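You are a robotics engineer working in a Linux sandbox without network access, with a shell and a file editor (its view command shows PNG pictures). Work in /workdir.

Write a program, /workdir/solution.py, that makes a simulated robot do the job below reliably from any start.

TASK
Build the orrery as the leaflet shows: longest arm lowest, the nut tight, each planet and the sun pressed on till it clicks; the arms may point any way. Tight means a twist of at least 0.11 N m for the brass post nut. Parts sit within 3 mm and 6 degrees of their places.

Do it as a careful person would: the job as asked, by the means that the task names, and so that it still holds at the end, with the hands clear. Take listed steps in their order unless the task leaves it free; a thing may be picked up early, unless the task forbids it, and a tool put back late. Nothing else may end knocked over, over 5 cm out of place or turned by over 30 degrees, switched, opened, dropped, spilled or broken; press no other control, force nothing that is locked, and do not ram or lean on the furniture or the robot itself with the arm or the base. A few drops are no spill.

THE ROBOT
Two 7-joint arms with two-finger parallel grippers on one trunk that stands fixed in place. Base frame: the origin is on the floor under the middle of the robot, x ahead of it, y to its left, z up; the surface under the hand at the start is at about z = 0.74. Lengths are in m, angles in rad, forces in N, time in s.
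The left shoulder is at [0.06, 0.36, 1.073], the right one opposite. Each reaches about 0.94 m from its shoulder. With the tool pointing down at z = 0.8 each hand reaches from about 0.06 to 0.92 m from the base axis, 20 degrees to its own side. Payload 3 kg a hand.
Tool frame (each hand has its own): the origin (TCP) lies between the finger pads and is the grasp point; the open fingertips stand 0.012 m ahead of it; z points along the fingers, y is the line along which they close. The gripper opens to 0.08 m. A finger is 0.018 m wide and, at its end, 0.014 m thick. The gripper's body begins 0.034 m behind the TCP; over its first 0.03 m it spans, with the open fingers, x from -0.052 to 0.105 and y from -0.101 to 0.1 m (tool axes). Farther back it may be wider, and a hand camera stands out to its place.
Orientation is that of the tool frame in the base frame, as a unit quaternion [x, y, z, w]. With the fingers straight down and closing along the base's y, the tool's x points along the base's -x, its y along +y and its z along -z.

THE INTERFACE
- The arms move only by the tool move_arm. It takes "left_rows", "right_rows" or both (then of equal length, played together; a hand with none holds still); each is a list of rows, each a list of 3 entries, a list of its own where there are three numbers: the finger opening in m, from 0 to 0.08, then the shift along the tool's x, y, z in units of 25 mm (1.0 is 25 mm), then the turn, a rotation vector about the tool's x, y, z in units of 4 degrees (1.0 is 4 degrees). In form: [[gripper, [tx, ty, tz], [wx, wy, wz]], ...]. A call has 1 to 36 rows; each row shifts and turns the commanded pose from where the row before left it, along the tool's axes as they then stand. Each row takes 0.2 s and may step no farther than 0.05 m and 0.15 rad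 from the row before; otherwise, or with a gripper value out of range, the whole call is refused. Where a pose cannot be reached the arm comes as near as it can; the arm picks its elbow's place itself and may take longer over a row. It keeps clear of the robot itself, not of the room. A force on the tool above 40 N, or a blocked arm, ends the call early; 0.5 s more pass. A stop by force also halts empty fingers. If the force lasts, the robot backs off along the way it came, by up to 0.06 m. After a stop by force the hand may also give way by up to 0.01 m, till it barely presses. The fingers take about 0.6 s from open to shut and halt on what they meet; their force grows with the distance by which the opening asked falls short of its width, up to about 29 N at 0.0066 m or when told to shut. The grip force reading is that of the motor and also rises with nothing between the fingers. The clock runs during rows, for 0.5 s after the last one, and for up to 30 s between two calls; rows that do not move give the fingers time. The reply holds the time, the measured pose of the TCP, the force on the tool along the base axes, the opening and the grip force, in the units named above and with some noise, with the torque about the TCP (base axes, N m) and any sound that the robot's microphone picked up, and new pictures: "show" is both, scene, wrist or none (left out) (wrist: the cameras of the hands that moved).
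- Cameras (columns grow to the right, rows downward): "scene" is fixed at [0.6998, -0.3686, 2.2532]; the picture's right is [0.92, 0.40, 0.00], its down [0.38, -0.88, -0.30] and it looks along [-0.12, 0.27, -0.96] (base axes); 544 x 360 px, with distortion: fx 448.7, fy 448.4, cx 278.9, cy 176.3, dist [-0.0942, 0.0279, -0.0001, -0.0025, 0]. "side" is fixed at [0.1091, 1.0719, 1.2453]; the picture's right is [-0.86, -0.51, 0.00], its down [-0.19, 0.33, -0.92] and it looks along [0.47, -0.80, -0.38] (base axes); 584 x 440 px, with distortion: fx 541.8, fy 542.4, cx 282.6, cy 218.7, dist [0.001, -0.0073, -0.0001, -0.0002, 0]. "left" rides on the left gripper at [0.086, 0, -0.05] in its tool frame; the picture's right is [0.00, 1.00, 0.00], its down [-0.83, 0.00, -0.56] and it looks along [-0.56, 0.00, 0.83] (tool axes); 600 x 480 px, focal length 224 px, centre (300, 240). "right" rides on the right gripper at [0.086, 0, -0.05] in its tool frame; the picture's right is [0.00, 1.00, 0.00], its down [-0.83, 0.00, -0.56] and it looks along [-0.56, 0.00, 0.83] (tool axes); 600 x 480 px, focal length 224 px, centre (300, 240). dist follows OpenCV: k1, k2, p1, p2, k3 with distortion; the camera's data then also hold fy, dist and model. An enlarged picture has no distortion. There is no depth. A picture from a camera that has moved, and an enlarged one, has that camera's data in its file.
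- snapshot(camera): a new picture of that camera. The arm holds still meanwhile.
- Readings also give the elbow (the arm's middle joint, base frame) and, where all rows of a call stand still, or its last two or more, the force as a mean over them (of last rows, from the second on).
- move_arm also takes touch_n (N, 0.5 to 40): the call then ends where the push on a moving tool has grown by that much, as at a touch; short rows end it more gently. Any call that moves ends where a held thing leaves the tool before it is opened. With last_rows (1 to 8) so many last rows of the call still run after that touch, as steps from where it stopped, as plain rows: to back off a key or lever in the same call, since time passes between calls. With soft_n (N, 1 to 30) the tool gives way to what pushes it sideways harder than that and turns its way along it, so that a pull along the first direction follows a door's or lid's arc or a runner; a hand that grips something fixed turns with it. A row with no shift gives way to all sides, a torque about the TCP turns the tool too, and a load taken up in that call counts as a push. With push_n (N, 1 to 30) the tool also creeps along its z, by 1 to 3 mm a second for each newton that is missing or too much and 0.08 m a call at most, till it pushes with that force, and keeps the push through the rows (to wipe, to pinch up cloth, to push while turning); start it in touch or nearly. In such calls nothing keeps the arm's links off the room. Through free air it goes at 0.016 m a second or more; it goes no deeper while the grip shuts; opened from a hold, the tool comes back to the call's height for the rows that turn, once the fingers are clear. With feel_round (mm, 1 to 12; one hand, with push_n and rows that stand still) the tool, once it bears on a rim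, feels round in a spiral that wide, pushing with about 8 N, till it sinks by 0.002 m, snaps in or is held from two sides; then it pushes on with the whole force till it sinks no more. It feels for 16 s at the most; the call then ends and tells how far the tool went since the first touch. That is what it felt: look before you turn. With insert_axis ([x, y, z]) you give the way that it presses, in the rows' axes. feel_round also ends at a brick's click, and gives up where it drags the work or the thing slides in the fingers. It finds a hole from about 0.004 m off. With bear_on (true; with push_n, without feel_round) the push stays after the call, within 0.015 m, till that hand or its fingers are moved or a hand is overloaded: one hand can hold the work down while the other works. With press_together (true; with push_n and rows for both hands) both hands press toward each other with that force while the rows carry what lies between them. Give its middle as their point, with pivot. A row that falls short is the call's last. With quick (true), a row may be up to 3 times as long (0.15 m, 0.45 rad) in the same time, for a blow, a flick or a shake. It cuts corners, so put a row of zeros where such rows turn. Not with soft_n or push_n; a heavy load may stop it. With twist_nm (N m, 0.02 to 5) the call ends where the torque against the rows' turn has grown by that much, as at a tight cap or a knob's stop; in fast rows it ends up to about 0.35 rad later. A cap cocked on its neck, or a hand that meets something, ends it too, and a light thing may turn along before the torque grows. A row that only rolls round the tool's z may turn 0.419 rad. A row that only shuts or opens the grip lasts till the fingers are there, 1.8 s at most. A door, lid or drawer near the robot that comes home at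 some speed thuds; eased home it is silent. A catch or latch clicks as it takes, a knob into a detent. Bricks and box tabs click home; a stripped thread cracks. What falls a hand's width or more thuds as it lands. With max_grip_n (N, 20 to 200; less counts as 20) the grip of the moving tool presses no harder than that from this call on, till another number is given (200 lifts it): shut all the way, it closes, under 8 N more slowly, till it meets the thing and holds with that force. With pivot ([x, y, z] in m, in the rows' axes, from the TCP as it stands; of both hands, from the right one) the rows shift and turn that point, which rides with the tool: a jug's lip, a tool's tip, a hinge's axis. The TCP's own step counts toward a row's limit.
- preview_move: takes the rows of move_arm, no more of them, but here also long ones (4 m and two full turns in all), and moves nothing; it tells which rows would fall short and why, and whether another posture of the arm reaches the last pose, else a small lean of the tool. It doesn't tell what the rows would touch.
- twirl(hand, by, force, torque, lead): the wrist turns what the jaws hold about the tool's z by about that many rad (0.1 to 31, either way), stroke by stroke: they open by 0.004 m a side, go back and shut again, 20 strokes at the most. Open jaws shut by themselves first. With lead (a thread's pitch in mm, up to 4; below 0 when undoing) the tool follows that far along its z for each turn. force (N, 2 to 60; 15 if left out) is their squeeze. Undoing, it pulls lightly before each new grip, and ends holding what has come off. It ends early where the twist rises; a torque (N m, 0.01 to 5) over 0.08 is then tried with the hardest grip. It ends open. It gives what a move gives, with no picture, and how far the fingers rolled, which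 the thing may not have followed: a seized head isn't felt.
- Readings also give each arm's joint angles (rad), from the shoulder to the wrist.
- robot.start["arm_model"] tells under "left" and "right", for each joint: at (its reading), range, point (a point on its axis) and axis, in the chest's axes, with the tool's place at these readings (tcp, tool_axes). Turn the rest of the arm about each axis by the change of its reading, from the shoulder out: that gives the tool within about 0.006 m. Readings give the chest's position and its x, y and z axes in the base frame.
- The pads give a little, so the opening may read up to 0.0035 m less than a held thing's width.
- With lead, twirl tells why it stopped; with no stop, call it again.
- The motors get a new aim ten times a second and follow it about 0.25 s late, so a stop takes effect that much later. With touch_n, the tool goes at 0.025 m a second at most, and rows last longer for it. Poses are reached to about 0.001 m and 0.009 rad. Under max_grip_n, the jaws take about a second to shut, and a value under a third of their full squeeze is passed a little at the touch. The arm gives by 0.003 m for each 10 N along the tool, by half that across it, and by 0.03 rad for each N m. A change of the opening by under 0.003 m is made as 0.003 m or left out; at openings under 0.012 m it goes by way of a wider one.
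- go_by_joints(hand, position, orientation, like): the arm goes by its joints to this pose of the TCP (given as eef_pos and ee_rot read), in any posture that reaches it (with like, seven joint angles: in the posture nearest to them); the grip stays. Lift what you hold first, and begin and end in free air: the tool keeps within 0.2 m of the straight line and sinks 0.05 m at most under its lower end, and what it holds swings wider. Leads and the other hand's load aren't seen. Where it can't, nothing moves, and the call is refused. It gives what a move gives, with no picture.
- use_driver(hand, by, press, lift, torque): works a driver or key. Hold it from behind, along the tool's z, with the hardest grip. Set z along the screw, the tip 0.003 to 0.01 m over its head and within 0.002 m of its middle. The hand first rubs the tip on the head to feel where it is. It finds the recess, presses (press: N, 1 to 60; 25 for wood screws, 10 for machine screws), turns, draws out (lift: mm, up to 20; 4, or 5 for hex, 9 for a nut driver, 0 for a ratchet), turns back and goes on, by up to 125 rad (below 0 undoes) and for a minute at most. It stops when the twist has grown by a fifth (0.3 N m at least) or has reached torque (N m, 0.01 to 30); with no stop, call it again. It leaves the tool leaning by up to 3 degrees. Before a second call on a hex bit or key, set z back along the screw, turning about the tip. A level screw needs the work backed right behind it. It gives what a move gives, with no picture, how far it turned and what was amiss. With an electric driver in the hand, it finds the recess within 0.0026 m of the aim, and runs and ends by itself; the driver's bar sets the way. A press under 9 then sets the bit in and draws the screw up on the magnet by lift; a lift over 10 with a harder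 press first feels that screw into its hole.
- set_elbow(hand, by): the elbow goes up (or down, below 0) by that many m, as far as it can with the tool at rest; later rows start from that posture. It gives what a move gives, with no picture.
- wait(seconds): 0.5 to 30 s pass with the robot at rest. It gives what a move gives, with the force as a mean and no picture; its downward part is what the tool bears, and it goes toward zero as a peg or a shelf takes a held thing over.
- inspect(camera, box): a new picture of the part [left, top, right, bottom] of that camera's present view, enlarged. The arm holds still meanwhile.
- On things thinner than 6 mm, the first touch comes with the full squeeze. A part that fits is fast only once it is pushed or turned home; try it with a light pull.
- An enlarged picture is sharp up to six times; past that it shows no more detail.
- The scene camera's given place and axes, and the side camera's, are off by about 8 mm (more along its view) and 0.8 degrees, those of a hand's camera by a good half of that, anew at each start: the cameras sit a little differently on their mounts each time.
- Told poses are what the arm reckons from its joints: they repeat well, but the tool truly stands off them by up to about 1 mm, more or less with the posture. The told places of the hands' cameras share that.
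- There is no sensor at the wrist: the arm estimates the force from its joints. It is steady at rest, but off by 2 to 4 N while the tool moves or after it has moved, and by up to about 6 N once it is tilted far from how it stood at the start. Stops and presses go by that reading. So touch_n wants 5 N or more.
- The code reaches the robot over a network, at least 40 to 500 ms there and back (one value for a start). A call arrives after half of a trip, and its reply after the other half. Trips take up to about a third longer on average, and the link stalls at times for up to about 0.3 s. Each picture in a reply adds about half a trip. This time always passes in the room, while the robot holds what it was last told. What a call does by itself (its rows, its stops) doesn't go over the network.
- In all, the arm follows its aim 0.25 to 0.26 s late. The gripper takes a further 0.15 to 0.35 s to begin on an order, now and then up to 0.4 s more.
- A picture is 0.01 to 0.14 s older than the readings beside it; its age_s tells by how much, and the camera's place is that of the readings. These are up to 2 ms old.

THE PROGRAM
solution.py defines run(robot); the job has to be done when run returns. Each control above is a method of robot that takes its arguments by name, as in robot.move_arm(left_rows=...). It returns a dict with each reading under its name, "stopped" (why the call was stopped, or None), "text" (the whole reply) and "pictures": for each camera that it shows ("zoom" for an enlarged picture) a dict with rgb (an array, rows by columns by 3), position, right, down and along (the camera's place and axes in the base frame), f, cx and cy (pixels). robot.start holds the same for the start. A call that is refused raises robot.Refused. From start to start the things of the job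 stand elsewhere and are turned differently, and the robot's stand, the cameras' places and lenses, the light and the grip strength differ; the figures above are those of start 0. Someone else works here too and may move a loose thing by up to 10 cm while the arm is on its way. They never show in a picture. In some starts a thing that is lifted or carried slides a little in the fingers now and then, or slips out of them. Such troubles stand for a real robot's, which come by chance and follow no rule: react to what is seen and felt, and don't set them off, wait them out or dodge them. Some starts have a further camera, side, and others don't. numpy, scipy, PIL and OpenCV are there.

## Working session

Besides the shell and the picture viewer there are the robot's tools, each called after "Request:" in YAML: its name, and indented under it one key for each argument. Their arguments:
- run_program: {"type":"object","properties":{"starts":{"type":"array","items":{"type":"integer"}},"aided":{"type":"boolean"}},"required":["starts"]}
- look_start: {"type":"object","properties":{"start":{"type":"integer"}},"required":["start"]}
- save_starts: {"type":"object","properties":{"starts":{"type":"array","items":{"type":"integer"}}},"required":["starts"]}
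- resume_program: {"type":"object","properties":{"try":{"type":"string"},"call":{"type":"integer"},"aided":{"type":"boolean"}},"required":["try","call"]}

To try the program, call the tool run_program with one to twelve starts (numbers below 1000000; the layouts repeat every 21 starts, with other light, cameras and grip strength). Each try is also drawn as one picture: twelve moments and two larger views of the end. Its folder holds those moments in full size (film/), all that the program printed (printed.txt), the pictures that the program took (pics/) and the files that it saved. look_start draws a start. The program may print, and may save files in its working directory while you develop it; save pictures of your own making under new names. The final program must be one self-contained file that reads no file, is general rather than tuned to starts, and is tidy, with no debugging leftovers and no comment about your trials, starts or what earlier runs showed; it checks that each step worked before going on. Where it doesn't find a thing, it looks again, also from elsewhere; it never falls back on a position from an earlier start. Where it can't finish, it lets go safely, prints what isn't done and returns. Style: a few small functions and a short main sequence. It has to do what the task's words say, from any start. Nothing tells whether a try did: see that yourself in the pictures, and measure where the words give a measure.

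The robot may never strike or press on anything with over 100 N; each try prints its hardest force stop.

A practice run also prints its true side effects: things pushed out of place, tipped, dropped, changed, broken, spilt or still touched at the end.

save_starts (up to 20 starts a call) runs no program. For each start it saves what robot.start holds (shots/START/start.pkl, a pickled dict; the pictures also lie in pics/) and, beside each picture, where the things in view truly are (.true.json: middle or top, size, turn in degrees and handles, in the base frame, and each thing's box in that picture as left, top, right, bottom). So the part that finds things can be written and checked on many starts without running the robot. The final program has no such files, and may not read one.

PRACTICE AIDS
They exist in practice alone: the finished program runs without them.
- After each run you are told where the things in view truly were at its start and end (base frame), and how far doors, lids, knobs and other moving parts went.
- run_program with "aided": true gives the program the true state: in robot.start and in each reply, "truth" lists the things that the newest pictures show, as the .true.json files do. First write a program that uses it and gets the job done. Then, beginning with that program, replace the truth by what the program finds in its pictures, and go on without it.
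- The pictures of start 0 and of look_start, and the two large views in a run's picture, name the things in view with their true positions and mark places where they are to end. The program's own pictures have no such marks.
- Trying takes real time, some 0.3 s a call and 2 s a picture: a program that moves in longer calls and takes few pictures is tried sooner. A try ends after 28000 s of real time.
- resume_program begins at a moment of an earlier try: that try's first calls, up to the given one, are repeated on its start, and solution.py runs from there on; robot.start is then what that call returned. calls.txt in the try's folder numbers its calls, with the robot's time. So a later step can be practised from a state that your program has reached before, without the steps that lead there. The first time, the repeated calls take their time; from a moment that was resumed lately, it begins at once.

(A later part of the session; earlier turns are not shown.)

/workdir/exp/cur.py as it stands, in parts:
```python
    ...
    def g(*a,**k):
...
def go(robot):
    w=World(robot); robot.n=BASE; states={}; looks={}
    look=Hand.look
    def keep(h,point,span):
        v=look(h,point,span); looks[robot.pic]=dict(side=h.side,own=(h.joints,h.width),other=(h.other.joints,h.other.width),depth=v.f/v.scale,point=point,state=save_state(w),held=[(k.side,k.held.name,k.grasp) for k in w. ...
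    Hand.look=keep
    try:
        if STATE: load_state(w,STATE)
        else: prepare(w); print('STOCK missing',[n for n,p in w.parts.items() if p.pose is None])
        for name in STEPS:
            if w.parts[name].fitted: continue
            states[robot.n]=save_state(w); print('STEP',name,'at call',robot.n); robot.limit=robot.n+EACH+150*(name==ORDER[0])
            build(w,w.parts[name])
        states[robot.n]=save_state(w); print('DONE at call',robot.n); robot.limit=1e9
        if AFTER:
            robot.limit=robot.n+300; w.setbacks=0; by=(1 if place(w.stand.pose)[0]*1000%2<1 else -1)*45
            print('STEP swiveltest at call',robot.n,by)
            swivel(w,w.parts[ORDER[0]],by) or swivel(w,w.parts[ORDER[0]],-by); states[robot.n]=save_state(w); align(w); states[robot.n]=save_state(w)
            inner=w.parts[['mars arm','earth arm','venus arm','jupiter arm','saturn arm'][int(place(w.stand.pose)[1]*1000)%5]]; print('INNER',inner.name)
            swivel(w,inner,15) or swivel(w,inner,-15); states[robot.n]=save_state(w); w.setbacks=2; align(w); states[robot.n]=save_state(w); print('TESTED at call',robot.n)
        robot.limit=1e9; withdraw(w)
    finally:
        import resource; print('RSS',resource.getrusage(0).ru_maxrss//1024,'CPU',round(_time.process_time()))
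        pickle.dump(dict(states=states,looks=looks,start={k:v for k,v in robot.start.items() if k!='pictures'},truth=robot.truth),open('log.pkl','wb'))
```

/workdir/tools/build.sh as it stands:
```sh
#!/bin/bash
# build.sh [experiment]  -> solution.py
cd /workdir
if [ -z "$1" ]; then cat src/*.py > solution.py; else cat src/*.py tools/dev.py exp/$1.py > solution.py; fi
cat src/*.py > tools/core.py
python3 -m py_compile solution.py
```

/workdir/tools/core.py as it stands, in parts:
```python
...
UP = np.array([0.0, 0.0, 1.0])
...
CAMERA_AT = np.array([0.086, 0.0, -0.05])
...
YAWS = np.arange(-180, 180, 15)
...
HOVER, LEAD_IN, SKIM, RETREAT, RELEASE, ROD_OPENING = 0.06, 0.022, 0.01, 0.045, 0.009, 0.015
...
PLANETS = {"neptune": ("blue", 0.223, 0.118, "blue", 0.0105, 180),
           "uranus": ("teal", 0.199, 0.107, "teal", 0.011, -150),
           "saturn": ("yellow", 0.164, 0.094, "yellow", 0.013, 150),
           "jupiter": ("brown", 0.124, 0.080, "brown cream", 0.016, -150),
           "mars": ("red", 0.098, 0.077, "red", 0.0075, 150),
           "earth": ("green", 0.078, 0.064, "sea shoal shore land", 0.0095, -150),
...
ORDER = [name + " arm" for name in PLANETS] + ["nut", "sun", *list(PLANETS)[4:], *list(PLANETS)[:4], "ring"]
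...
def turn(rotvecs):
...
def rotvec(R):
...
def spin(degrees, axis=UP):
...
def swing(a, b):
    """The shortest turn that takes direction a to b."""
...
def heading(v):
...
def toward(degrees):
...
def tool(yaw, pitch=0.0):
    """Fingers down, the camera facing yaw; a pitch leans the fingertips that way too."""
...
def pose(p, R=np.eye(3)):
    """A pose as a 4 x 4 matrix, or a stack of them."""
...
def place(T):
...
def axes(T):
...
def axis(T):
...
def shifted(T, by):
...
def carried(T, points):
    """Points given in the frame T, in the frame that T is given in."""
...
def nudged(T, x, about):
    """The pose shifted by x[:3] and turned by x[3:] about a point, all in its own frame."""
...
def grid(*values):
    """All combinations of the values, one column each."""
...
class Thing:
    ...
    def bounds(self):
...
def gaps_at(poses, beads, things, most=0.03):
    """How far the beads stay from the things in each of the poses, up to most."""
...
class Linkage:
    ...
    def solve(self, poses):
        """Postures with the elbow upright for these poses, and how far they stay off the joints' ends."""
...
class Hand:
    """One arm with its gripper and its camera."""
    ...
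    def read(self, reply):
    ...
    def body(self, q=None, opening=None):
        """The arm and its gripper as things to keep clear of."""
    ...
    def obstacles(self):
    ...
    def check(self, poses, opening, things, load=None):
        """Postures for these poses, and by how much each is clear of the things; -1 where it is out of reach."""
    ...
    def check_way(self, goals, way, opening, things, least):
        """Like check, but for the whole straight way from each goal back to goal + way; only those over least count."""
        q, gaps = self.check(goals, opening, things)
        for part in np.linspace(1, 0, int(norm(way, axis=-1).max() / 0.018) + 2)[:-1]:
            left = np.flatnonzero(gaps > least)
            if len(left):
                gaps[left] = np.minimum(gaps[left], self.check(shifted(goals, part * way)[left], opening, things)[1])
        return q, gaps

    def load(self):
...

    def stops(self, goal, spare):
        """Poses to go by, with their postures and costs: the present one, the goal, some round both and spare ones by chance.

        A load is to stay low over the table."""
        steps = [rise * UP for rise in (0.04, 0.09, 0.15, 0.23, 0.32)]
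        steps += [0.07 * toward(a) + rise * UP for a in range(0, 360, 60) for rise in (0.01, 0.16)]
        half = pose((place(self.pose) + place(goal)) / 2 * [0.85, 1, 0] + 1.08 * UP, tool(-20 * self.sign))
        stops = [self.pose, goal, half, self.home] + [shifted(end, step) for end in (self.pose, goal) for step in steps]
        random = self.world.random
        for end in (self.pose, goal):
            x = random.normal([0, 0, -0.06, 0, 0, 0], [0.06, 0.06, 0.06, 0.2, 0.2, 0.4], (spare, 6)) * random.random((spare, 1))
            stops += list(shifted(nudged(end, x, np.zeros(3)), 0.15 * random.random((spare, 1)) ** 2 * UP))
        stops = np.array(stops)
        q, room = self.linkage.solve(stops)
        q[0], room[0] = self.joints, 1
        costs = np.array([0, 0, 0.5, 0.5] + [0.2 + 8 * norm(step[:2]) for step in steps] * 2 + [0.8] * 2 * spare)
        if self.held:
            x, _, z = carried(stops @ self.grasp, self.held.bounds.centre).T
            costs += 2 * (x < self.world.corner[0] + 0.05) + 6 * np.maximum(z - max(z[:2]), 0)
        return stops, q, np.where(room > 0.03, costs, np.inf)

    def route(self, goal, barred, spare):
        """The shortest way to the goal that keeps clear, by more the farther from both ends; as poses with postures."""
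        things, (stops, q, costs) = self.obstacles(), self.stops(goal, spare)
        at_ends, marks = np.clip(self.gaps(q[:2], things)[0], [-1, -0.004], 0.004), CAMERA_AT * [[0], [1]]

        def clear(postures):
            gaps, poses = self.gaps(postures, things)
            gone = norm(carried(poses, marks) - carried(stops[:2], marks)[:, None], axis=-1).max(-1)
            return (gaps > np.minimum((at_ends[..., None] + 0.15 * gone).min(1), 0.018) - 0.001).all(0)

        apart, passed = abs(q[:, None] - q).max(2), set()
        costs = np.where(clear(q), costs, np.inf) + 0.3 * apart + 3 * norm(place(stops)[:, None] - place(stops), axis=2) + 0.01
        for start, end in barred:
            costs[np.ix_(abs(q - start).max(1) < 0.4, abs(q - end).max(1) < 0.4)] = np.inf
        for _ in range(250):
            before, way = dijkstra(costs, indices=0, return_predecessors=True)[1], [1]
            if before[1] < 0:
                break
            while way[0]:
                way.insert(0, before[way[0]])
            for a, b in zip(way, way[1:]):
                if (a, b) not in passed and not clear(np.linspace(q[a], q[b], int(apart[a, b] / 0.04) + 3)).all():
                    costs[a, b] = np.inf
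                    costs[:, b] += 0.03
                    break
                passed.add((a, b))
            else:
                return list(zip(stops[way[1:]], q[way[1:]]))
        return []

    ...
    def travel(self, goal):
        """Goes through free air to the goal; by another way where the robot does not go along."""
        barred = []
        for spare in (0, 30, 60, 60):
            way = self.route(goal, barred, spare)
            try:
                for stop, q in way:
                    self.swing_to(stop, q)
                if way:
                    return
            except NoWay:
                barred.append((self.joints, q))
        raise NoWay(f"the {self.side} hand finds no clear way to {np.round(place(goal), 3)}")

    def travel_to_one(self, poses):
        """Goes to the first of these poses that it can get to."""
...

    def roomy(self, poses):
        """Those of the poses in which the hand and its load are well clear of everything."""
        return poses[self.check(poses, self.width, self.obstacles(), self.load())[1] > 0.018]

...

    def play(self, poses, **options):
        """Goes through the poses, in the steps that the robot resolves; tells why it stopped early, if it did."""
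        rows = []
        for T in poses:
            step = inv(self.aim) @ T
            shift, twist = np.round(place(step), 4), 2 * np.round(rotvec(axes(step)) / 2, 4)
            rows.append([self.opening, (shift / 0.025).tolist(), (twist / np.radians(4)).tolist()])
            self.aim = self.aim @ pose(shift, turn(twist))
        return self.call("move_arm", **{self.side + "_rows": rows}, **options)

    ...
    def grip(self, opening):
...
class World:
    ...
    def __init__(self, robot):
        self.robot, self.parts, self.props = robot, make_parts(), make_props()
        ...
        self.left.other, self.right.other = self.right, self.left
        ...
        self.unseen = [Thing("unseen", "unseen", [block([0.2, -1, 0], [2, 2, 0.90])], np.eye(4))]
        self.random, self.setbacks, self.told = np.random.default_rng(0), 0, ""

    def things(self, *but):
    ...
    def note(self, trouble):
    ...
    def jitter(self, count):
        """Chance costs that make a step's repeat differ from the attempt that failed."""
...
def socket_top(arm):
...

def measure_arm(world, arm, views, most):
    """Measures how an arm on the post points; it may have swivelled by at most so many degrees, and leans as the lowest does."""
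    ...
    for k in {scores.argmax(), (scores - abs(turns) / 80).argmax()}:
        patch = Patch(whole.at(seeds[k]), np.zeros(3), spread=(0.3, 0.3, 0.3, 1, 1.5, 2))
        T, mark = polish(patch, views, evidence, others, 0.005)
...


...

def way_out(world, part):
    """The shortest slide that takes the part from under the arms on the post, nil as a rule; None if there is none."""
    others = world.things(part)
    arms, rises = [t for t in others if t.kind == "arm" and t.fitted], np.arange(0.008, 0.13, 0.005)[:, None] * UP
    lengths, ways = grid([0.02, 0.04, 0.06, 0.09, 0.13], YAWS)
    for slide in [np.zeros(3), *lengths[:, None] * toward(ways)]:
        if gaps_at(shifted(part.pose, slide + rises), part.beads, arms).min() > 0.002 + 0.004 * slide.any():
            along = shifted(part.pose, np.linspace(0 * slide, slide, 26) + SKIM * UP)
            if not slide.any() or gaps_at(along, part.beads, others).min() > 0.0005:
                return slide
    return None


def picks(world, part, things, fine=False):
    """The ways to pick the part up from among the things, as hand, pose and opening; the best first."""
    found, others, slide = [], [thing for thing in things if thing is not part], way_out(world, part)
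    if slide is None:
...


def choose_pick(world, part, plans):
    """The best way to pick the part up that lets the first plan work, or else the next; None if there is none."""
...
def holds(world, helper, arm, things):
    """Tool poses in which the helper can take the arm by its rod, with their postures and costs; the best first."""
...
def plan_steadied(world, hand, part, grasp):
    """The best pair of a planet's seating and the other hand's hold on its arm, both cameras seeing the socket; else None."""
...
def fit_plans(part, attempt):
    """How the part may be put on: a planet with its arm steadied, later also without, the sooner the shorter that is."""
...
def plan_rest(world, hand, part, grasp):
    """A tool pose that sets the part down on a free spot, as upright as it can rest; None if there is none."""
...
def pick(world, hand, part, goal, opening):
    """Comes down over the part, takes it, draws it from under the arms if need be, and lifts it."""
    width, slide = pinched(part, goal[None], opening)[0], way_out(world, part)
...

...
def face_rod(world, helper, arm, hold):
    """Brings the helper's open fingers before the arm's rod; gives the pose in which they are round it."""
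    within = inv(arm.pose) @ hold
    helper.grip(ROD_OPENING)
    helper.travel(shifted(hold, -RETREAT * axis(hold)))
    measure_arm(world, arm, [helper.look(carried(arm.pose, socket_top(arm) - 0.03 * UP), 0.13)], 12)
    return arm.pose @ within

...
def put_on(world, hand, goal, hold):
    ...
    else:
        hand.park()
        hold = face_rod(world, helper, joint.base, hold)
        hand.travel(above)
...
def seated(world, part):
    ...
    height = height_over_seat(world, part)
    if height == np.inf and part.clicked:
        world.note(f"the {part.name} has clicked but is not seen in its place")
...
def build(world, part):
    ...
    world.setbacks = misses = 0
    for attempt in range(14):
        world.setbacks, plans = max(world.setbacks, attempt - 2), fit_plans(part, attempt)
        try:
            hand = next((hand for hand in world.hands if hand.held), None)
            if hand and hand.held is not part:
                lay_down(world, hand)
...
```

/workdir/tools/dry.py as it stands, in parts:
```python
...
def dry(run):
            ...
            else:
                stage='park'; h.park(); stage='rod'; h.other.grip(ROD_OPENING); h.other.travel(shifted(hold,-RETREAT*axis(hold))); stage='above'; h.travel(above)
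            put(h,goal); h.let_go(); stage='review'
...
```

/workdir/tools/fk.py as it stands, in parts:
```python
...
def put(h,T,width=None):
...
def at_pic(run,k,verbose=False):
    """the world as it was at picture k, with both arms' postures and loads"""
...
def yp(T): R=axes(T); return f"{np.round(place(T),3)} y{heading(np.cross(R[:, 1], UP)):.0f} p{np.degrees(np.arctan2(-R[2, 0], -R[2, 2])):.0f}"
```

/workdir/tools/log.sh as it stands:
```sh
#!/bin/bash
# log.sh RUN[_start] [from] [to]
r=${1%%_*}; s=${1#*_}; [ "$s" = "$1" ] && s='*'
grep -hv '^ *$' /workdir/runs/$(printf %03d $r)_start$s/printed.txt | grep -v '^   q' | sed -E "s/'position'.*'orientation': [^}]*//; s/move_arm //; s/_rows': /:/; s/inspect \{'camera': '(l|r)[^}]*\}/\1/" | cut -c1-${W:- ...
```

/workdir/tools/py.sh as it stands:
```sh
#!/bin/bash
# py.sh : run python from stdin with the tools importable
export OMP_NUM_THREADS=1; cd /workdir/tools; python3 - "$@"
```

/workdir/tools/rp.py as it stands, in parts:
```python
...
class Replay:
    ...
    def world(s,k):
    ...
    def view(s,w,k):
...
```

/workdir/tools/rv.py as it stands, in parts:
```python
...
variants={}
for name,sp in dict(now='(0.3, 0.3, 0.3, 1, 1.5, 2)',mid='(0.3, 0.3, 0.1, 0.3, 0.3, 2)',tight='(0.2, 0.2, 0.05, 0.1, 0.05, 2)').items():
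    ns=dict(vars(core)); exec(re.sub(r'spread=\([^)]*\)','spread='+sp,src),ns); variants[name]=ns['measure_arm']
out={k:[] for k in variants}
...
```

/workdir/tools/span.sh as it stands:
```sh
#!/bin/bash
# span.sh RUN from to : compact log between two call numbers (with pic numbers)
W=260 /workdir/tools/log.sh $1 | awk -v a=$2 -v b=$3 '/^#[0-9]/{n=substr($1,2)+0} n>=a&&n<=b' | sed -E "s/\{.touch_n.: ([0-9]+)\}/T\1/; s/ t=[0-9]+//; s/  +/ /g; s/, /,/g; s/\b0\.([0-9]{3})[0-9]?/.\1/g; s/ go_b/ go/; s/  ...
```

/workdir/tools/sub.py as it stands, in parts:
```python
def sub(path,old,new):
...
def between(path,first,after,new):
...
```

```bash
cd /workdir && cat > tools/rv2.py <<'E'
"""rv2.py: socket position by face_rod's measure_arm (several spreads) against the first watch"""
from rp import *
import core,re,inspect
src=inspect.getsource(core.measure_arm)
variants={}
for name,sp in dict(now='(0.3, 0.3, 0.3, 1, 1.5, 2)',mid='(0.3, 0.3, 0.1, 0.3, 0.3, 2)',mid2='(0.3, 0.3, 0.2, 0.4, 0.4, 2)').items():
    ns=dict(vars(core)); exec(re.sub(r'spread=\([^)]*\)','spread='+sp,src),ns); variants[name]=ns['measure_arm']
out={k:[] for k in variants}
for run in sys.argv[1:]:
    R=Replay(run); looks=R.d['looks']
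    for k,e in looks.items():
        if not e['held'] or e['held'][0][1] not in PLANETS or e['held'][0][0]==e['side'] or abs(e['own'][1]-0.015)>0.002 or k+3 not in looks: continue
        if looks[k+1]['side']==e['side'] or not looks[k+3]['held'] or norm(looks[k+1]['point']-looks[k+2]['point'])>1e-9 or norm(looks[k-1]['point']-e['point'])<1e-9: continue
        name=e['held'][0][1]; w=R.world(k); v=R.view(w,k); arm=w.parts[name+' arm']; before=arm.pose
        good=carried(np.array(looks[k+3]['state']['parts'][name+' arm'][0]),socket_top(arm)); row=[]
        for n,f in variants.items():
            arm.pose=before; f(w,arm,[v],12); d=1000*(carried(arm.pose,socket_top(arm))-good)@v.tool[:3,:3]; out[n].append(d); row.append(np.round(d,1))
        if max(abs(r).max() for r in row)>4.5: print(run,k,name,*row,flush=True)
for k,e in out.items(): e=np.array(e); print(k,len(e),'mean',e.mean(0).round(1),'sd',e.std(0).round(1),'max',abs(e).max(0).round(1))
E
cd tools && time python3 rv2.py 65_106 65_108 65_114 65_117 65_109 65_110 65_113 65_115 65_119 65_121
```

```text
65_106 348 jupiter [-3.9 -0.3  4.8] [-2.6 -0.3  1.2] [-2.7 -0.3  1.6]
now 75 mean [-1.   0.1  0.4] sd [1.1 1.3 1.4] max [3.9 2.9 4.8]
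mid 75 mean [-0.5  0.  -0.3] sd [0.9 1.3 1.4] max [2.6 3.  3.4]
mid2 75 mean [-0.8  0.1  0.1] sd [0.9 1.3 1.3] max [2.8 3.  3.2]
real	0m45.491s
user	0m44.732s
sys	0m1.095s
```

```bash
cd /workdir && for s in 114 110; do n=$(grep "STEP mercury arm at" runs/065_start$s/printed.txt | awk '{print $NF}'); grep -B9 -A1 "did not get the mercury arm" runs/065_start$s/printed.txt | cut -c1-150; echo; done; grep -B7 "did not get the saturn" runs/065_start1{06,15}/printed.txt | cut -d/ -f3- | cut -c12-190
```

```text
#470 t=802 R go_b  [0.7839, -0.1524, 0.9569] y27 p-1 F [0, 0, 0] w 0.0274  
#471 t=805 R go_b  [0.7761, -0.1511, 0.9736] y-19 p-2 F [-2, 0, -1] w 0.0274  
#472 t=806 R go_b  [0.7679, -0.1501, 0.9905] y-66 p0 F [-1, -2, 0] w 0.0274  
#473 t=808 R go_b  [0.7679, -0.1502, 0.9305] y-66 p0 F [1, 0, 0] w 0.0274  
#474 t=809 R go_b  [0.7681, -0.1499, 0.8407] y-66 p0 F [-1, 0, 0] w 0.0274  
#475 t=812 R move {'touch_n': 9} [0.7677, -0.1501, 0.7804] y-66 p0 F [0, 0, 0] w 0.0274  
#476 t=813 R move  [0.7677, -0.1501, 0.7806] y-66 p0 F [0, 0, 0] w 0.0  
#477 t=814 R move  [0.7677, -0.15, 0.7806] y-66 p0 F [0, 0, 0] w 0.027  
#478 t=817 R move  [0.7685, -0.1499, 0.8389] y-66 p0 F [-1, 0, -1] w 0.027  
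Trying again: the fingers did not get the mercury arm.
#479 t=818 R go_b  [0.7686, -0.1505, 0.9883] y-66 p-0 F [0, -1, 0] w 0.027  

close mercury arm True 0.86 [ 0.64  -0.064  0.74 ] 0
#454 t=831 R move  [0.657, -0.0934, 0.9216] y135 p10 F [-1, 0, 1] w 0.0271 cpu6 
#455 t=833 R go_b  [0.6562, -0.098, 0.8929] y94 p4 F [-1, 1, 2] w 0.0271  
#456 t=835 R go_b  [0.6537, -0.1015, 0.8659] y53 p-0 F [0, 0, 1] w 0.0271  
#457 t=836 R go_b  [0.6495, -0.103, 0.8404] y14 p-0 F [0, -1, 2] w 0.0271  
#458 t=839 R move {'touch_n': 9} [0.6496, -0.1022, 0.7809] y14 p-0 F [0, 0, 2] w 0.0271  
#459 t=841 R move  [0.6496, -0.1022, 0.7808] y14 p-0 F [0, 0, 2] w 0.0  
#460 t=843 R move  [0.6496, -0.1022, 0.7808] y14 p-0 F [0, 0, 2] w 0.0271  
#461 t=844 R move  [0.6493, -0.1027, 0.8403] y14 p-0 F [0, 0, 1] w 0.0271  
Trying again: the fingers did not get the mercury arm.
#462 t=847 R go_b  [0.6036, -0.1029, 0.9171] y30 p20 F [2, 0, 0] w 0.0271  

-#1213 t=2272 R move  [0.3398, -0.38, 1.1204] y-0 p0 F [0, -2, 1] w 0.0408  
-#1214 t=2274 R go_b  [0.5442, -0.2259, 1.0687] y59 p-3 F [0, -3, 0] w 0.0408  
-#1215 t=2276 R go_b  [0.601, 0.0158, 0.819] y118 p0 F [0, -4, 2] w 0.0408  
-#1216 t=2279 R move {'touch_n': 9} [0.6012, 0.0152, 0.7586] y118 p0 F [0, -2, 2] w 0.0408  
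-#1217 t=2281 R move  [0.6011, 0.0152, 0.7584] y118 p0 F [0, -2, 2] w 0.0267  
-#1218 t=2282 R move  [0.6012, 0.0152, 0.7585] y118 p0 F [0, -2, 2] w 0.0406  
-#1219 t=2284 R move  [0.6008, 0.0149, 0.819] y118 p0 F [-1, -2, -1] w 0.0406  
:Trying again: the fingers did not get the saturn.

-#1136 t=2193 R move  [0.754, -0.1949, 0.9235] y-15 p10 F [0, -1, 1] w 0.0476 cpu6 
-#1137 t=2196 R go_b  [0.756, -0.2018, 0.8876] y21 p5 F [-1, 1, 3] w 0.0476  
-#1138 t=2198 R go_b  [0.7591, -0.2021, 0.8579] y59 p16 F [1, -1, 1] w 0.0476  
-#1139 t=2200 R go_b  [0.7683, -0.1985, 0.8364] y94 p33 F [-2, 0, 2] w 0.0476  ['heard: thud']
-#1140 t=2203 R move {'touch_n': 9} [0.7696, -0.1999, 0.7843] y94 p33 F [-1, -1, 2] w 0.0476  ["stopped in row 4 (right hand): the force on the tool changed by as much as was aske
-#1141 t=2204 R move  [0.7684, -0.1989, 0.7839] y94 p32 F [1, 2, 3] w 0.0476  
-#1142 t=2206 R move  [0.7671, -0.1984, 0.8349] y94 p33 F [1, 0, 0] w 0.0476  
:Trying again: the fingers did not get the saturn.
```

```bash
cd /workdir && C=120 tools/span.sh 65_115 1125 1175 | cut -c1-3000; echo; grep -n "heard" runs/065_start*/printed.txt | grep -v "snap\|twir" | sed -E 's/runs\/065_start//; s/\/printed.txt:[0-9]+:/ /; s/ F \[[^]]*\]//' | cut -c1-150
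```

```text
#1125 R go [.433,-.162,1.0207] y90 p40;pic280r;#1127 R go [.477,-.107,1.0359] y130 p37;#1128 R go [.515,-.100,1.0204] y165 p40;pic281r;seated -.000 [-0.3 0.1 -0.6] 1.6 w0.90;STEP saturn at call 1129;#1130 R go [.789,-.235,.917] y120 p20;pic282r;#1132 R go [.783,-.227,.914] y73 p7;#1133 R go [.771,-.215,.916] y28 p3;#1134 R go [.754,-.194,.923] y-15 p10;pic283r;close saturn True 0.78 [ .768 -.199 .774] 2;#1136 R [.754,-.194,.923] y-15 p10 cpu6;#1137 R go [.756,-.201,.887] y21 p5;#1138 R go [.759,-.202,.857] y59 p16;#1139 R go [.768,-.198,.836] y94 p33 ['heard: thud'];#1140 R T9 [.769,-.199,.784] y94 p33 ["stopped in row 4 (right hand): the force on the tool changed by as much as was as;#1141 R [.768,-.198,.783] y94 p32;#1142 R [.767,-.198,.834] y94 p33;!the fingers did not get the saturn.;#1143 R go [.747,-.235,.916] y60 p20;pic284r;#1145 R go [.750,-.213,.916] y29 p11;#1146 R go [.753,-.198,.916] y-6 p3;#1147 R go [.758,-.188,.917] y-40 p2;#1148 R go [.764,-.183,.921] y-75 p10;pic285r;close saturn False 0.17 [ .768 -.199 .774] 2;#1150 R go [.767,-.262,1.0729] y-90 p-20;pic286r;#1152 R go [.683,-.172,.995] y-67 p9;#1153 R go [.546,-.070,.937] y-30 p26;pic287r;#1155 R go [.692,-.270,.904] y-30 p30;pic288r;#1157 R go [.715,-.301,.909] y-9 p20;#1158 R go [.727,-.321,.911] y17 p8;#1159 R go [.736,-.328,.912] y46 p2;#1160 R go [.746,-.320,.918] y75 p10;pic289r;close saturn True 0.61 [ .754 -.307 .762] 121;#1162 R [.746,-.319,.919] y75 p10 cpu11;#1163 R go [.754,-.306,.825] y50 p-33;#1164 R T9 [.753,-.307,.764] y50 p-33;#1165 R [.753,-.307,.764] y50 p-33;#1166 R T12 [.754,-.307,.825] y50 p-33;#1167 R go [.708,-.195,.817] y78 p15;#1168 R go [.655,-.224,.830] y75 p38;#1169 R T9 [.656,-.224,.770] y75 p38;#1170 R [.656,-.224,.770] y75 p38;#1171 R [.649,-.251,.805] y75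 p38;LAID;#1172 R go [.622,-.283,.905] y60 p30;pic290r;#1174 R go [.651,-.226,.915] y122 p18;#1175 R go [.671,-.225,.919] y-180 p10;

106 #1183 t=2209 R go_b  [0.6301, -0.0862, 0.9191] y123 p17 w 0.0  ['heard: thud', 'stopped (right hand): the held thing left the tool; the commanded 
111 #992 t=2062 R go_b  [0.4112, -0.0265, 0.9349] y95 p14 w 0.0  ['heard: thud', 'stopped (right hand): the held thing left the tool; the commanded po
111 #993 t=2063 L go_b  [0.2409, 0.0771, 0.8912] y165 p-93 w 0.0152  ['heard: thud']
113 #744 t=1468 L go_b  [0.6628, 0.0259, 0.8491] y29 p-13 w 0.0  ['heard: thud', 'stopped (left hand): the held thing left the tool; the commanded pos
115 #1139 t=2200 R go_b  [0.7683, -0.1985, 0.8364] y94 p33 w 0.0476  ['heard: thud']
```

```bash
cd /workdir && cat tools/sub.py && tools/py.sh <<'E'
from sub import *
sub(50,"spread=(0.3, 0.3, 0.3, 1, 1.5, 2))","spread=(0.3, 0.3, 0.15, 0.3, 0.3, 2))")
sub(70,"    if height == np.inf and part.clicked:","    if part.clicked and height > 0.0035:")
sub(90,"for attempt in range(14):","for attempt in range(18):")
between(30,"    def stops(self, goal, spare):","        apart, passed =",'''    def stops(self, goal, spare):
        """Poses to go by, with their postures and costs: the present one, the goal, some round both and spare ones by chance."""
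        steps = [rise * UP for rise in (0.04, 0.09, 0.15, 0.23, 0.32)]
        steps += [0.07 * toward(a) + rise * UP for a in range(0, 360, 60) for rise in (0.01, 0.16)]
        half = pose((place(self.pose) + place(goal)) / 2 * [0.85, 1, 0] + 1.08 * UP, tool(-20 * self.sign))
        stops, random = [(self.pose, 0), (goal, 0), (half, 0.5), (self.home, 0.5)], self.world.random
        for end, far in ((self.pose, goal), (goal, self.pose)):
            here, there = (heading(place(T) - self.linkage.points[0]) for T in (end, far))
            stops += [(pose(place(end) + rise * UP, spin(here - there) @ axes(far)), 0.3) for rise in (0, 0.04, 0.09)]
            stops += [(shifted(end, step), 0.2 + 8 * norm(step[:2])) for step in steps]
            x = random.normal([0, 0, -0.06, 0, 0, 0], [0.06, 0.06, 0.06, 0.2, 0.2, 0.4], (spare, 6)) * random.random((spare, 1))
            stops += [(shifted(T, 0.15 * random.random() ** 2 * UP), 0.8) for T in nudged(end, x, np.zeros(3))]
        stops, costs = (np.array(column) for column in zip(*stops))
        q, room = self.linkage.solve(stops)
        q[0], room[0] = self.joints, 1
        return stops, q, np.where(room > 0.03, costs, np.inf)

    def leg_costs(self, stops, apart):
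        """What it costs to go from each stop to each other; a load is to stay low over the table and off its edge."""
        costs = 0.3 * apart + 3 * norm(place(stops)[:, None] - place(stops), axis=2) + 0.01
        if not self.held:
            return costs
        inward, _, height = (carried(stops @ self.grasp, self.held.bounds.centre) - self.world.corner).T
        rolling = 2.5 * np.maximum(height, 0) * (1 + (inward < 0.15)) * (self.held.kind != "arm")
        return costs + (rolling[:, None] + rolling) * apart + 2 * (inward < 0.05) + 6 * np.maximum(height - max(height[:2]), 0)

    def route(self, goal, barred, spare, slack):
        """The best way to the goal that keeps clear, by more the farther from both ends; as poses with postures.

        It may stay close for the length of the slack to a thing that is close at an end."""
        things, (stops, q, costs) = self.obstacles(), self.stops(goal, spare)
        at_ends, marks = np.clip(self.gaps(q[:2], things)[0], [-1, -0.004], 0.004)[..., None], CAMERA_AT * [[0], [1]]

        def clear(postures):
            gaps, poses = self.gaps(postures, things)
            gone = norm(carried(poses, marks) - carried(stops[:2], marks)[:, None], axis=-1).max(-1)
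            wanted = at_ends + 0.15 * np.maximum(gone - slack * (at_ends < 0.004), 0)
            return (gaps > np.minimum(wanted.min(1), 0.018) - 0.001).all(0)

''')
sub(30,"        costs = np.where(clear(q), costs, np.inf) + 0.3 * apart + 3 * norm(place(stops)[:, None] - place(stops), axis=2) + 0.01\n",
"        costs = np.where(clear(q), costs, np.inf) + self.leg_costs(stops, apart)\n")
sub(30,"""        for spare in (0, 30, 60, 60):
            way = self.route(goal, barred, spare)""","""        for spare, slack in ((0, 0), (30, 0), (60, 0), (60, 0.05), (60, 0.1)):
            way = self.route(goal, barred, spare, slack)""")
between(30,"    def roomy(self, poses):","    def play(self",'''    def roomy(self, poses, besides=()):
        """Those of the poses in which the hand and its load are well clear of everything, and of these things too."""
        return poses[self.check(poses, self.width, [*self.obstacles(), *besides], self.load())[1] > 0.018]

    def park(self, besides=()):
        """Gets out of the way, also of these things: to its home, or with a part in the fingers to low over its tray."""
        spot = place(self.world.props[self.sign < 0].pose) + [0.03, 0.05 * self.sign, 0] if self.held else place(self.home)
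        if not self.held and norm(place(self.pose) - spot) > 0.02:
            self.travel(self.home)
        if self.held and (norm((place(self.pose) - spot)[:2]) > 0.02 or not len(self.roomy(self.pose[None], besides))):
            *offsets, turned, righted = grid([0, -0.1, 0.1], [0, 0.1 * self.sign], np.arange(0.07, 0.36, 0.04),
                                             [0, 45, -45, 90, -90, 180], [0, 0.5, 1])
            R = spin(turned) @ turn(righted[:, None] * rotvec(swing(axis(self.pose), -UP))) @ axes(self.pose)
            costs = 25 * abs(np.array(offsets)).sum(0) + abs(turned) / 90 + righted + self.world.jitter(len(R))
            self.travel_to_one(self.roomy(pose(spot + np.column_stack(offsets), R)[np.argsort(costs)], besides))

''')
sub(70,'''    """Brings the helper's open fingers before the arm's rod; gives the pose in which they are round it."""
    within = inv(arm.pose) @ hold
    helper.grip(ROD_OPENING)
    helper.travel(shifted(hold, -RETREAT * axis(hold)))
''','''    """Brings the helper's open fingers before the arm's rod; gives the pose in which they are round it."""
    within, ready = inv(arm.pose) @ hold, shifted(hold, -RETREAT * axis(hold))
    helper.other.park(helper.body(helper.linkage.solve(ready[None])[0][0]))
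    helper.grip(ROD_OPENING)
    helper.travel(ready)
''')
sub(70,"""        hand.park()
        hold = face_rod""","""        hold = face_rod""")
between(60,"def way_out(world, part):","def picks(",'''def way_out(world, part):
    """The shortest slide that takes the part from under the leaflet and the arms on the post, nil as a rule; else None."""
    others, rises = world.things(part), np.arange(0.008, 0.13, 0.005)[:, None] * UP
    roofs = [thing for thing in others if thing.kind == "leaflet" or thing.kind == "arm" and thing.fitted]
    if gaps_at(shifted(part.pose, rises), part.beads, roofs).min() > gaps_at(part.pose[None], part.beads, roofs, 0.003)[0] - 0.001:
        return np.zeros(3)
    lengths, ways = grid([0.02, 0.04, 0.06, 0.09, 0.13], YAWS)
    for slide in lengths[:, None] * toward(ways):
        along = shifted(part.pose, np.linspace(0 * slide, slide, 26) + SKIM * UP)
        if gaps_at(shifted(part.pose, slide + rises), part.beads, roofs).min() > 0.006:
            if gaps_at(along, part.beads, others).min() > 0.0005:
                return slide
    return None


''')
sub(70,"takes it, draws it from under the arms if need be, and lifts it.","takes it, draws it into the open if need be, and lifts it.")
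E
tools/build.sh; awk 'length>130{print FILENAME":"FNR": "length}' src/*.py; sed -i "s/stage='park'; h.park(); stage='rod'; h.other.grip(ROD_OPENING); h.other.travel(shifted(hold,-RETREAT\*axis(hold)))/stage='park'; ready=shifted(hold,-RETREAT*axis(hold)); h.park(h.other.body(h.other.linkage.solve(ready[None])[0][0])); stage='rod'; h.other.grip(ROD_OPENING); h.other.travel(ready)/" tools/dry.py; grep -c "ready" tools/dry.py
```

```text
def sub(path,old,new):
    path='/workdir/src/'+[f for f in __import__('os').listdir('/workdir/src') if f.startswith(str(path))][0]
    s=open(path).read(); assert s.count(old)==1,(path,old,s.count(old)); open(path,'w').write(s.replace(old,new))
def between(path,first,after,new):
    path='/workdir/src/'+[f for f in __import__('os').listdir('/workdir/src') if f.startswith(str(path))][0]
    s=open(path).read(); assert s.count(first)==1,(first,s.count(first)); a=s.index(first); b=s.index(after,a+1) if after else len(s); open(path,'w').write(s[:a]+new+s[b:])
src/60_planning.py:57: 131
1
```

```bash
cd /workdir && tools/py.sh <<'E'
from sub import *
sub(60,"""    if gaps_at(shifted(part.pose, rises), part.beads, roofs).min() > gaps_at(part.pose[None], part.beads, roofs, 0.003)[0] - 0.001:
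""","""    least = gaps_at(part.pose[None], part.beads, roofs, 0.003)[0] - 0.001
    if gaps_at(shifted(part.pose, rises), part.beads, roofs).min() > least:
""")
E
tools/build.sh; tools/py.sh <<'E'
from fk import *
import core
print('--124')
w=at_pic('65_124',76); w.setbacks=1
part=w.parts['saturn arm']; part.pose=pickle.load(open('/tmp/T124.pkl','rb'))
print('slide',way_out(w,part))
t=time.time(); ch=choose_pick(w,part,[plan_watched,plan_rest]); print(ch and (ch[0].side,yp(ch[1]),ch[2]),time.time()-t)
# as it was
wo=core.way_out; core.way_out=lambda *a:np.zeros(3)
h,T,op=choose_pick(w,part,[plan_watched,plan_rest]); core.way_out=wo
put(h,T,0.011); h.held,h.grasp=part,inv(T)@part.pose; put(h,shifted(T,HOVER*UP))
goal=shifted(plan_rest(w,h,part,h.grasp)[0],HOVER*UP)
for s,sl in ((0,0),(60,0),(60,0.05),(60,0.1),(0,0.1)): print(s,sl,[yp(T) for T,q in h.route(goal,[],s,sl)])
print('--106')
w=at_pic('65_106',327,verbose=True); w.setbacks=1
h=w.right; part=h.held; put(w.left,w.left.home)
goal,hold=plan_steadied(w,h,part,h.grasp); ready=shifted(hold,-RETREAT*axis(hold)); t=time.time()
try:
    h.park(w.left.body(w.left.linkage.solve(ready[None])[0][0])); print('parked',time.time()-t); w.left.grip(0.015); w.left.travel(ready); print('ready'); h.travel(shifted(goal,0.03*UP))
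except Failed as e: print(e)
print('--111')
w=at_pic('65_111',252,verbose=True); h=w.right; part=h.held; print(yp(h.pose))
h.travel(pose([0.284,0.105,0.93],tool(150,35)))
E
```

```text
--124
slide [0.064 0.064 0.   ]
None 2.9884324073791504
0 0 []
60 0 []
60 0.05 ['[0.814 0.399 0.836] y89 p-45', '[0.668 0.216 0.818] y120 p-46']
60 0.1 ['[0.668 0.216 0.818] y96 p-45', '[0.668 0.216 0.818] y120 p-46']
0 0.1 ['[0.668 0.216 0.818] y96 p-45', '[0.668 0.216 0.818] y120 p-46']
--106
   right [ 0.633 -0.251  0.85 ] y154 p0 [ 0.2  0.4  0.   2.1 -0.   0.6 -2.5]
parked 0.5095169544219971
   left [0.34 0.38 1.12] y0 p-0 [-0.1 -0.9  0.   2.7  0.   1.3 -0.1]
the left hand finds no clear way to [ 0.5   -0.005  0.863]
--111
[ 0.533 -0.251  0.811] y-125 p-17
   right [ 0.533 -0.251  0.807] y-82 p-16 [0.3 0.3 0.  2.4 1.  0.3 0.7]
   right [ 0.533 -0.251  0.805] y-38 p-11 [ 0.2  0.4  0.   2.4  1.   0.4 -0.1]
   right [ 0.533 -0.25   0.805] y10 p4 [ 0.2  0.4  0.   2.4  1.   0.5 -0.9]
   right [ 0.533 -0.251  0.807] y58 p24 [ 0.1  0.4  0.   2.4  1.   0.6 -1.7]
   right [ 0.533 -0.251  0.811] y99 p35 [ 0.1  0.4  0.   2.3  1.   0.8 -2.5]
   right [ 0.533 -0.251  0.901] y99 p35 [ 0.1  0.2  0.   2.4  0.8  0.9 -2.3]
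   right [0.284 0.105 0.93 ] y150 p35 [ 1.   0.2  0.   2.3  0.8  0.9 -2.2]
```

```bash
cd /workdir && tools/py.sh <<'E'
from sub import *
sub(60,'''takes the part from under the leaflet and the arms on the post, nil as a rule; else None."""''','''takes the part from under the arms on the post, nil as a rule; None if there is none."""''')
sub(60,'''    roofs = [thing for thing in others if thing.kind == "leaflet" or thing.kind == "arm" and thing.fitted]
    least = gaps_at(part.pose[None], part.beads, roofs, 0.003)[0] - 0.001
    if gaps_at(shifted(part.pose, rises), part.beads, roofs).min() > least:
''','''    arms = [thing for thing in others if thing.kind == "arm" and thing.fitted]
    if gaps_at(shifted(part.pose, rises), part.beads, arms).min() > 0.002:
''')
sub(60,"part.beads, roofs).min() > 0.006","part.beads, arms).min() > 0.006")
sub(70,"takes it, draws it into the open if need be, and lifts it.","takes it, draws it from under the arms if need be, and lifts it.")
E
tools/build.sh; tools/py.sh <<'E'
from fk import *
import core
w=at_pic('65_106',327,verbose=True); w.setbacks=1
h=w.right; part=h.held; put(w.left,w.left.home)
goal,hold=plan_steadied(w,h,part,h.grasp); ready=shifted(hold,-RETREAT*axis(hold))
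things=w.things(part); print([(yp(T),round(c,1)) for T,q,c in holds(w,w.left,w.parts['jupiter arm'],things)])
for T in (h.home,pose([0.633,-0.251,0.85],tool(154)),pose([0.53,-0.35,0.85],tool(90)),pose([0.7,-0.35,0.85],tool(90))):
    put(h,T); t=time.time(); print(yp(T),[len(w.left.route(ready,[],*a)) for a in ((0,0),(60,0),(60,0.1))],time.time()-t)
put(h,h.home); print([yp(T) for T,q in w.left.route(ready,[],60,0.0)])
E
```

```text
[('[0.5   0.04  0.863] y-90 p-91', np.float64(0.9)), ('[0.5   0.04  0.855] y-90 p-83', np.float64(1.1)), ('[0.5   0.04  0.855] y-90 p-91', np.float64(1.1)), ('[0.5   0.04  0.863] y-90 p-83', np.float64(1.3)), ('[0.5   0.04  0.855] y120 p44', np.float64(1.4)), ('[0.5   0.04  0.855] y120 p34', np.float64(1.5)), ('[0.5   0.04  0.855] y105 p45', np.float64(1.9)), ('[0.5   0.04  0.863] y105 p45', np.float64(2.2)), ('[0.5   0.04  0.863] y120 p34', np.float64(2.3)), ('[0.5   0.04  0.863] y120 p44', np.float64(2.4)), ('[0.5   0.04  0.855] y135 p43', np.float64(2.5)), ('[0.5   0.04  0.863] y135 p43', np.float64(2.6)), ('[0.5   0.04  0.863] y135 p33', np.float64(2.7)), ('[0.5   0.04  0.855] y135 p33', np.float64(3.2)), ('[0.5   0.04  0.855] y105 p35', np.float64(3.4))]
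[ 0.34 -0.38  1.12] y0 p-0 [2, 2, 2] 0.4439222812652588
[ 0.633 -0.251  0.85 ] y154 p-0 [0, 0, 0] 16.6104998588562
[ 0.53 -0.35  0.85] y90 p-0 [0, 0, 0] 17.22020959854126
[ 0.7  -0.35  0.85] y90 p-0 [3, 3, 3] 1.3214476108551025
['[ 0.5   -0.005  0.903] y-90 p-91', '[ 0.5   -0.005  0.863] y-90 p-91']
```

```bash
cd /workdir && tools/py.sh <<'E'
from sub import *
sub(70,"""    helper.other.park(helper.body(helper.linkage.solve(ready[None])[0][0]))
""","""    postures = np.linspace(helper.joints, helper.linkage.solve(ready[None])[0][0], 8)[4:]
    helper.other.park([thing for q in postures for thing in helper.body(q)])
""")
E
tools/build.sh; python3 - <<'E'
s=open('/workdir/tools/dry.py').read()
s=s.replace("h.park(h.other.body(h.other.linkage.solve(ready[None])[0][0]))","h.park([t for q in np.linspace(h.other.joints,h.other.linkage.solve(ready[None])[0][0],8)[4:] for t in h.other.body(q)])")
open('/workdir/tools/dry.py','w').write(s)
E
tools/py.sh <<'E'
from fk import *
import core
core.measure_arm=lambda *a:None; core.Hand.look=lambda *a:None
for k in (327,335):
  w=at_pic('65_106',k,verbose=True); w.setbacks=1
  h=w.right; part=h.held; put(w.left,w.left.home)
  goal,hold=plan_steadied(w,h,part,h.grasp); t=time.time()
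  try: face_rod(w,w.left,w.parts['jupiter arm'],hold); print('ready',time.time()-t); h.travel(shifted(goal,0.03*UP))
  except Failed as e: print(e)
E
```

```text
   right [ 0.633 -0.351  0.93 ] y154 p-5 [ 0.   0.2  0.   2.2 -0.1  0.6 -2.6]
   left [0.34 0.38 1.12] y0 p-0 [-0.1 -0.9  0.   2.7  0.   1.3 -0.1]
   left [0.481 0.225 1.063] y-22 p0 [ 0.3 -0.3  0.   2.4  0.   1.  -0.1]
   left [ 0.5   -0.005  0.903] y-44 p-0 [ 0.7  0.3  0.   2.1  0.   0.7 -0.1]
   left [ 0.508 -0.009  0.835] y-80 p-45 [ 0.8  0.8  0.   1.5 -0.4  1.5 -0.3]
   left [ 0.5   -0.005  0.863] y-90 p-91 [ 1.   1.3  0.   0.9 -0.9  2.3 -0.6]
ready 0.917910099029541
   right [ 0.633 -0.351  0.97 ] y154 p-5 [ 0.   0.2  0.   2.2 -0.1  0.7 -2.6]
   right [ 0.615 -0.148  0.946] y175 p16 [ 0.3  0.4  0.   1.8  0.1  1.2 -2.7]
   right [0.498 0.04  0.938] y-161 p38 [ 0.7  0.7  0.   1.4  0.2  1.7 -2.8]
   right [ 0.677 -0.291  0.812] y21 p-15 [ 0.2  0.7  0.   1.7 -0.2  1.  -0. ]
   right [ 0.733 -0.251  0.85 ] y-62 p-33 [0.  0.8 0.  1.4 0.5 1.2 0.8]
   right [ 0.733 -0.251  0.81 ] y-62 p-33 [0.  0.9 0.  1.4 0.6 1.2 0.8]
   left [0.34 0.38 1.12] y0 p-0 [-0.1 -0.9  0.   2.7  0.   1.3 -0.1]
   left [0.464 0.318 1.133] y-38 p-33 [ 0.3 -0.2  0.   2.1 -0.3  1.7 -0.3]
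   left [0.559 0.166 1.05 ] y-70 p-68 [ 0.6  0.6  0.   1.5 -0.7  2.1 -0.5]
   left [ 0.5   -0.002  0.9  ] y-90 p-100 [ 1.   1.3  0.   0.9 -1.   2.5 -0.8]
   left [ 0.5   -0.002  0.86 ] y-90 p-100 [ 1.   1.5  0.   0.7 -1.   2.5 -0.8]
ready 0.8774533271789551
   right [ 0.733 -0.251  0.9  ] y-62 p-33 [0.  0.8 0.  1.4 0.5 1.3 0.9]
   right [ 0.7   -0.188  0.907] y-15 p-28 [0.1 0.8 0.  1.4 0.5 1.4 0.1]
   right [ 0.663 -0.134  0.915] y38 p-13 [ 0.2  0.8  0.   1.3  0.4  1.5 -0.6]
   right [ 0.622 -0.087  0.925] y97 p12 [ 0.3  0.7  0.   1.3  0.3  1.6 -1.4]
   right [ 0.579 -0.049  0.937] y151 p33 [ 0.4  0.7  0.   1.3  0.3  1.8 -2.1]
   right [ 0.536 -0.017  0.951] y-165 p43 [ 0.5  0.7  0.   1.3  0.2  1.9 -2.9]
   right [0.501 0.043 0.941] y-165 p43 [ 0.6  0.8  0.   1.3  0.3  1.8 -2.8]
```

```bash
cd /workdir
tools/build.sh; cd tools; (python3 dry0.py 65_114 65_117 65_109 65_124 > /tmp/d0.txt 2>&1; OMP_NUM_THREADS=1 timeout 550 python3 dry.py 65_114 65_117 65_109 65_119 >> /tmp/d0.txt 2>&1) & OMP_NUM_THREADS=1 timeout 560 python3 dry.py 65_110 65_113 65_108 65_115 65_121 > /tmp/d1.txt 2>&1; wait; cat /tmp/d0.txt /tmp/d1.txt
```

```text
65_114 ok 12 49; 65_117 ok 12 48; 65_109 ok 12 47; 65_124 ok 12 48; 65_114 nepA 31c | uraA 24c | satA 17c | jupA 22c | marA 26c | earA 24c | venA 21c | merA 29c | nut 26c | sun 23c | mar 30c | earth:FAIL@pick the right hand finds no clear way to [0.411 0.404 0.825] | ven 28c | mercury:relay | nep 27c | ura 22c | sat 32c | jup 21c | rin 23c
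65_117 nepA 19c | uraA 24c | satA 25c | jupA 24c | marA 23c | earA 22c | venA 24c | merA 23c | nut:relay | sun 22c | mars:relay | ear 23c | ven 24c | mercury:relay | nep 26c | ura 37c | sat 29c | jup 27c | rin 22c
65_109 nepA 24c | uraA 27c | satA 22c | jupA 23c | marA 21c | earA 32c | venA 23c | merA 23c | nut 24c | sun 20c | mars:relay | ear 38c | ven 31c | mercury:relay | nep 30c | ura 25c | sat 25c | jup 32c | rin 20c
65_119 nepA 23c | uraA 24c | satA 21c | jupA 23c | marA 21c | earA 27c | venA 29c | merA 25c | nut 19c | sun 22c | mar 28c | earth:relay | ven 34c | mercury:relay | nep 26c | ura 31c | saturn:relay | jup 34c | rin 18c
65_110 nepA 22c | uraA 25c | satA 21c | jupA 24c | marA 24c | earA 24c | venA 30c | merA 25c | nut 25c | sun 22c | mars:relay | earth:relay | venus:relay | mercury:relay | nep 30c | ura 26c | sat 30c | jup 31c | rin 19c
65_113 nepA 19c | uraA 24c | satA 17c | jupA 24c | marA 20c | earA 21c | venA 22c | merA 24c | nut 20c | sun 23c | mar 32c | earth:relay | ven 27c | mercury:relay | nep 26c | ura 34c | sat 31c | jup 32c | rin 19c
65_108 nepA 20c | uraA 25c | satA 17c | jupA 24c | marA 22c | earA 25c | venA 27c | merA 23c | nut 20c | sun 24c | mar 28c | earth:relay | ven 27c | mercury:relay | nep 30c | ura 28c | sat 29c | jup 27c | rin 23c
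65_115 nepA 24c | uraA 27c | satA 19c | jupA 23c | marA 22c | earA 25c | venA 26c | merA 26c | nut 19c | sun 23c | mar 30c | ear 29c | ven 29c | mercury:relay | nep 30c | ura 28c | sat 27c | jup 34c | rin 19c
65_121 nepA 24c | uraA 24c | satA 18c | jupA 30c | marA 21c | earA 23c | venA 24c | merA 23c | nut 20c | sun 24c | mar 29c | ear 31c | ven 29c | mercury:relay | nep 34c | ura 27c | sat 29c | jup 37c | rin 22c
```

```bash
cd /workdir && tools/py.sh <<'E'
from fk import *
import core
w0=world('65_114',pic=None,verbose=False)
for call in sorted(w0.d['states']):
    w=world('65_114',call,verbose=False); part=next((w.parts[n] for n in ORDER if not w.parts[n].fitted),None)
    if part.name=='earth': break
h,T,op=choose_pick(w,part,fit_plans(part,0)+[plan_rest]); g=shifted(T,HOVER*UP); print(h.side,yp(T)); h.grip(op)
things=h.obstacles()
for up in (0,0.06,0.1,0.15,0.2):
    qq,room=h.linkage.solve(shifted(T,up*UP)[None]); gp=h.gaps(qq,things)[0][:,0]
    print(up,np.round(qq[0],2),round(room[0],2),[(t.name,round(x,4)) for t,x in zip(things,gp) if x<0.03])
q1=h.linkage.solve(g[None])[0][0]
for f in np.linspace(0,1,11):
    gp=h.gaps((h.joints+(q1-h.joints)*f)[None],things)[0][:,0]; print(round(f,1),[(t.name,round(float(x),3)) for t,x in zip(things,gp) if x<0.018])
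E
```

```text
right [0.411 0.404 0.765] y-159 p-33
0 [ 1.19  1.29  0.    0.89 -0.7   0.66 -1.83] 0.29 [('room', np.float64(0.0111)), ('left tray', np.float64(0.0021)), ('earth', np.float64(0.0081))]
0.06 [ 1.19  1.14  0.    1.01 -0.68  0.69 -1.85] 0.41 []
0.1 [ 1.19  1.06  0.    1.06 -0.65  0.71 -1.88] 0.46 [('gripper', np.float64(0.0067))]
0.15 [ 1.2   0.98  0.    1.09 -0.62  0.76 -1.93] 0.49 [('arm', np.float64(0.0283)), ('gripper', np.float64(-0.0136))]
0.2 [ 1.2   0.91  0.    1.09 -0.58  0.82 -1.98] 0.49 [('arm', np.float64(0.0205)), ('gripper', np.float64(-0.0365))]
0.0 []
0.1 []
0.2 []
0.3 []
0.4 []
0.5 []
0.6 []
0.7 []
0.8 []
0.9 [('gripper', -0.029)]
1.0 []
```

```bash
cd /workdir && tools/py.sh <<'E'
from sub import *
sub(30,'''        """Like check, but for the whole straight way from each goal back to goal + way; only those over least count."""
        q, gaps = self.check(goals, opening, things)
''','''        """Like check, but for the whole straight way from each goal back to goal + way; only those over least count.

        Ways that begin near a pose to which the hand has lately found no route are left out."""
        q, gaps = self.check(goals, opening, things)
        for off in (shifted(goals, way) - end for hand, end in self.world.dead_ends if hand is self):
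            gaps[(norm(place(off), axis=1) < 0.025) & (norm(axes(off), axis=(1, 2)) < 0.9)] = -1
''')
sub(30,'''                barred.append((self.joints, q))
''','''                barred.append((self.joints, q))
        self.world.dead_ends.append((self, goal))
''')
sub(50,'''self.random, self.setbacks, self.told = np.random.default_rng(0), 0, ""''','''self.random, self.setbacks, self.dead_ends, self.told = np.random.default_rng(0), 0, [], ""''')
sub(90,'''        world.setbacks, plans = max(world.setbacks, attempt - 2), fit_plans(part, attempt)
''','''        world.setbacks, plans = max(world.setbacks, attempt - 2), fit_plans(part, attempt)
        if attempt % 6 == 0:
            world.dead_ends.clear()
''')
E
tools/build.sh; awk 'length>130{print FILENAME":"FNR": "length}' src/*.py; tools/py.sh <<'E'
from fk import *
import core
w0=world('65_114',pic=None,verbose=False)
for call in sorted(w0.d['states']):
    w=world('65_114',call,verbose=False); part=next((w.parts[n] for n in ORDER if not w.parts[n].fitted),None)
    if part.name=='earth': break
for k in range(4):
    h,T,op=choose_pick(w,part,fit_plans(part,k)+[plan_rest]); g=shifted(T,HOVER*UP); print(h.side,yp(T)); h.grip(op)
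    try: h.travel(g); print('ok'); break
    except Failed as e: w.note(e)
E
cd tools; OMP_NUM_THREADS=1 timeout 560 python3 dry.py 65_110; python3 dry0.py 65_114
```

```text
right [0.411 0.404 0.765] y-159 p-33
Trying again: the right hand finds no clear way to [0.411 0.404 0.825].
left [0.411 0.404 0.762] y-174 p-0
ok
65_110 nepA 22c | uraA 25c | satA 21c | jupA 24c | marA 24c | earA 24c | venA 30c | merA 25c | nut 25c | sun 22c | mars:relay | earth:relay | venus:relay | mercury:relay | nep 30c | ura 26c | sat 30c | jup 31c | rin 19c
65_114 ok 12 49; 
```

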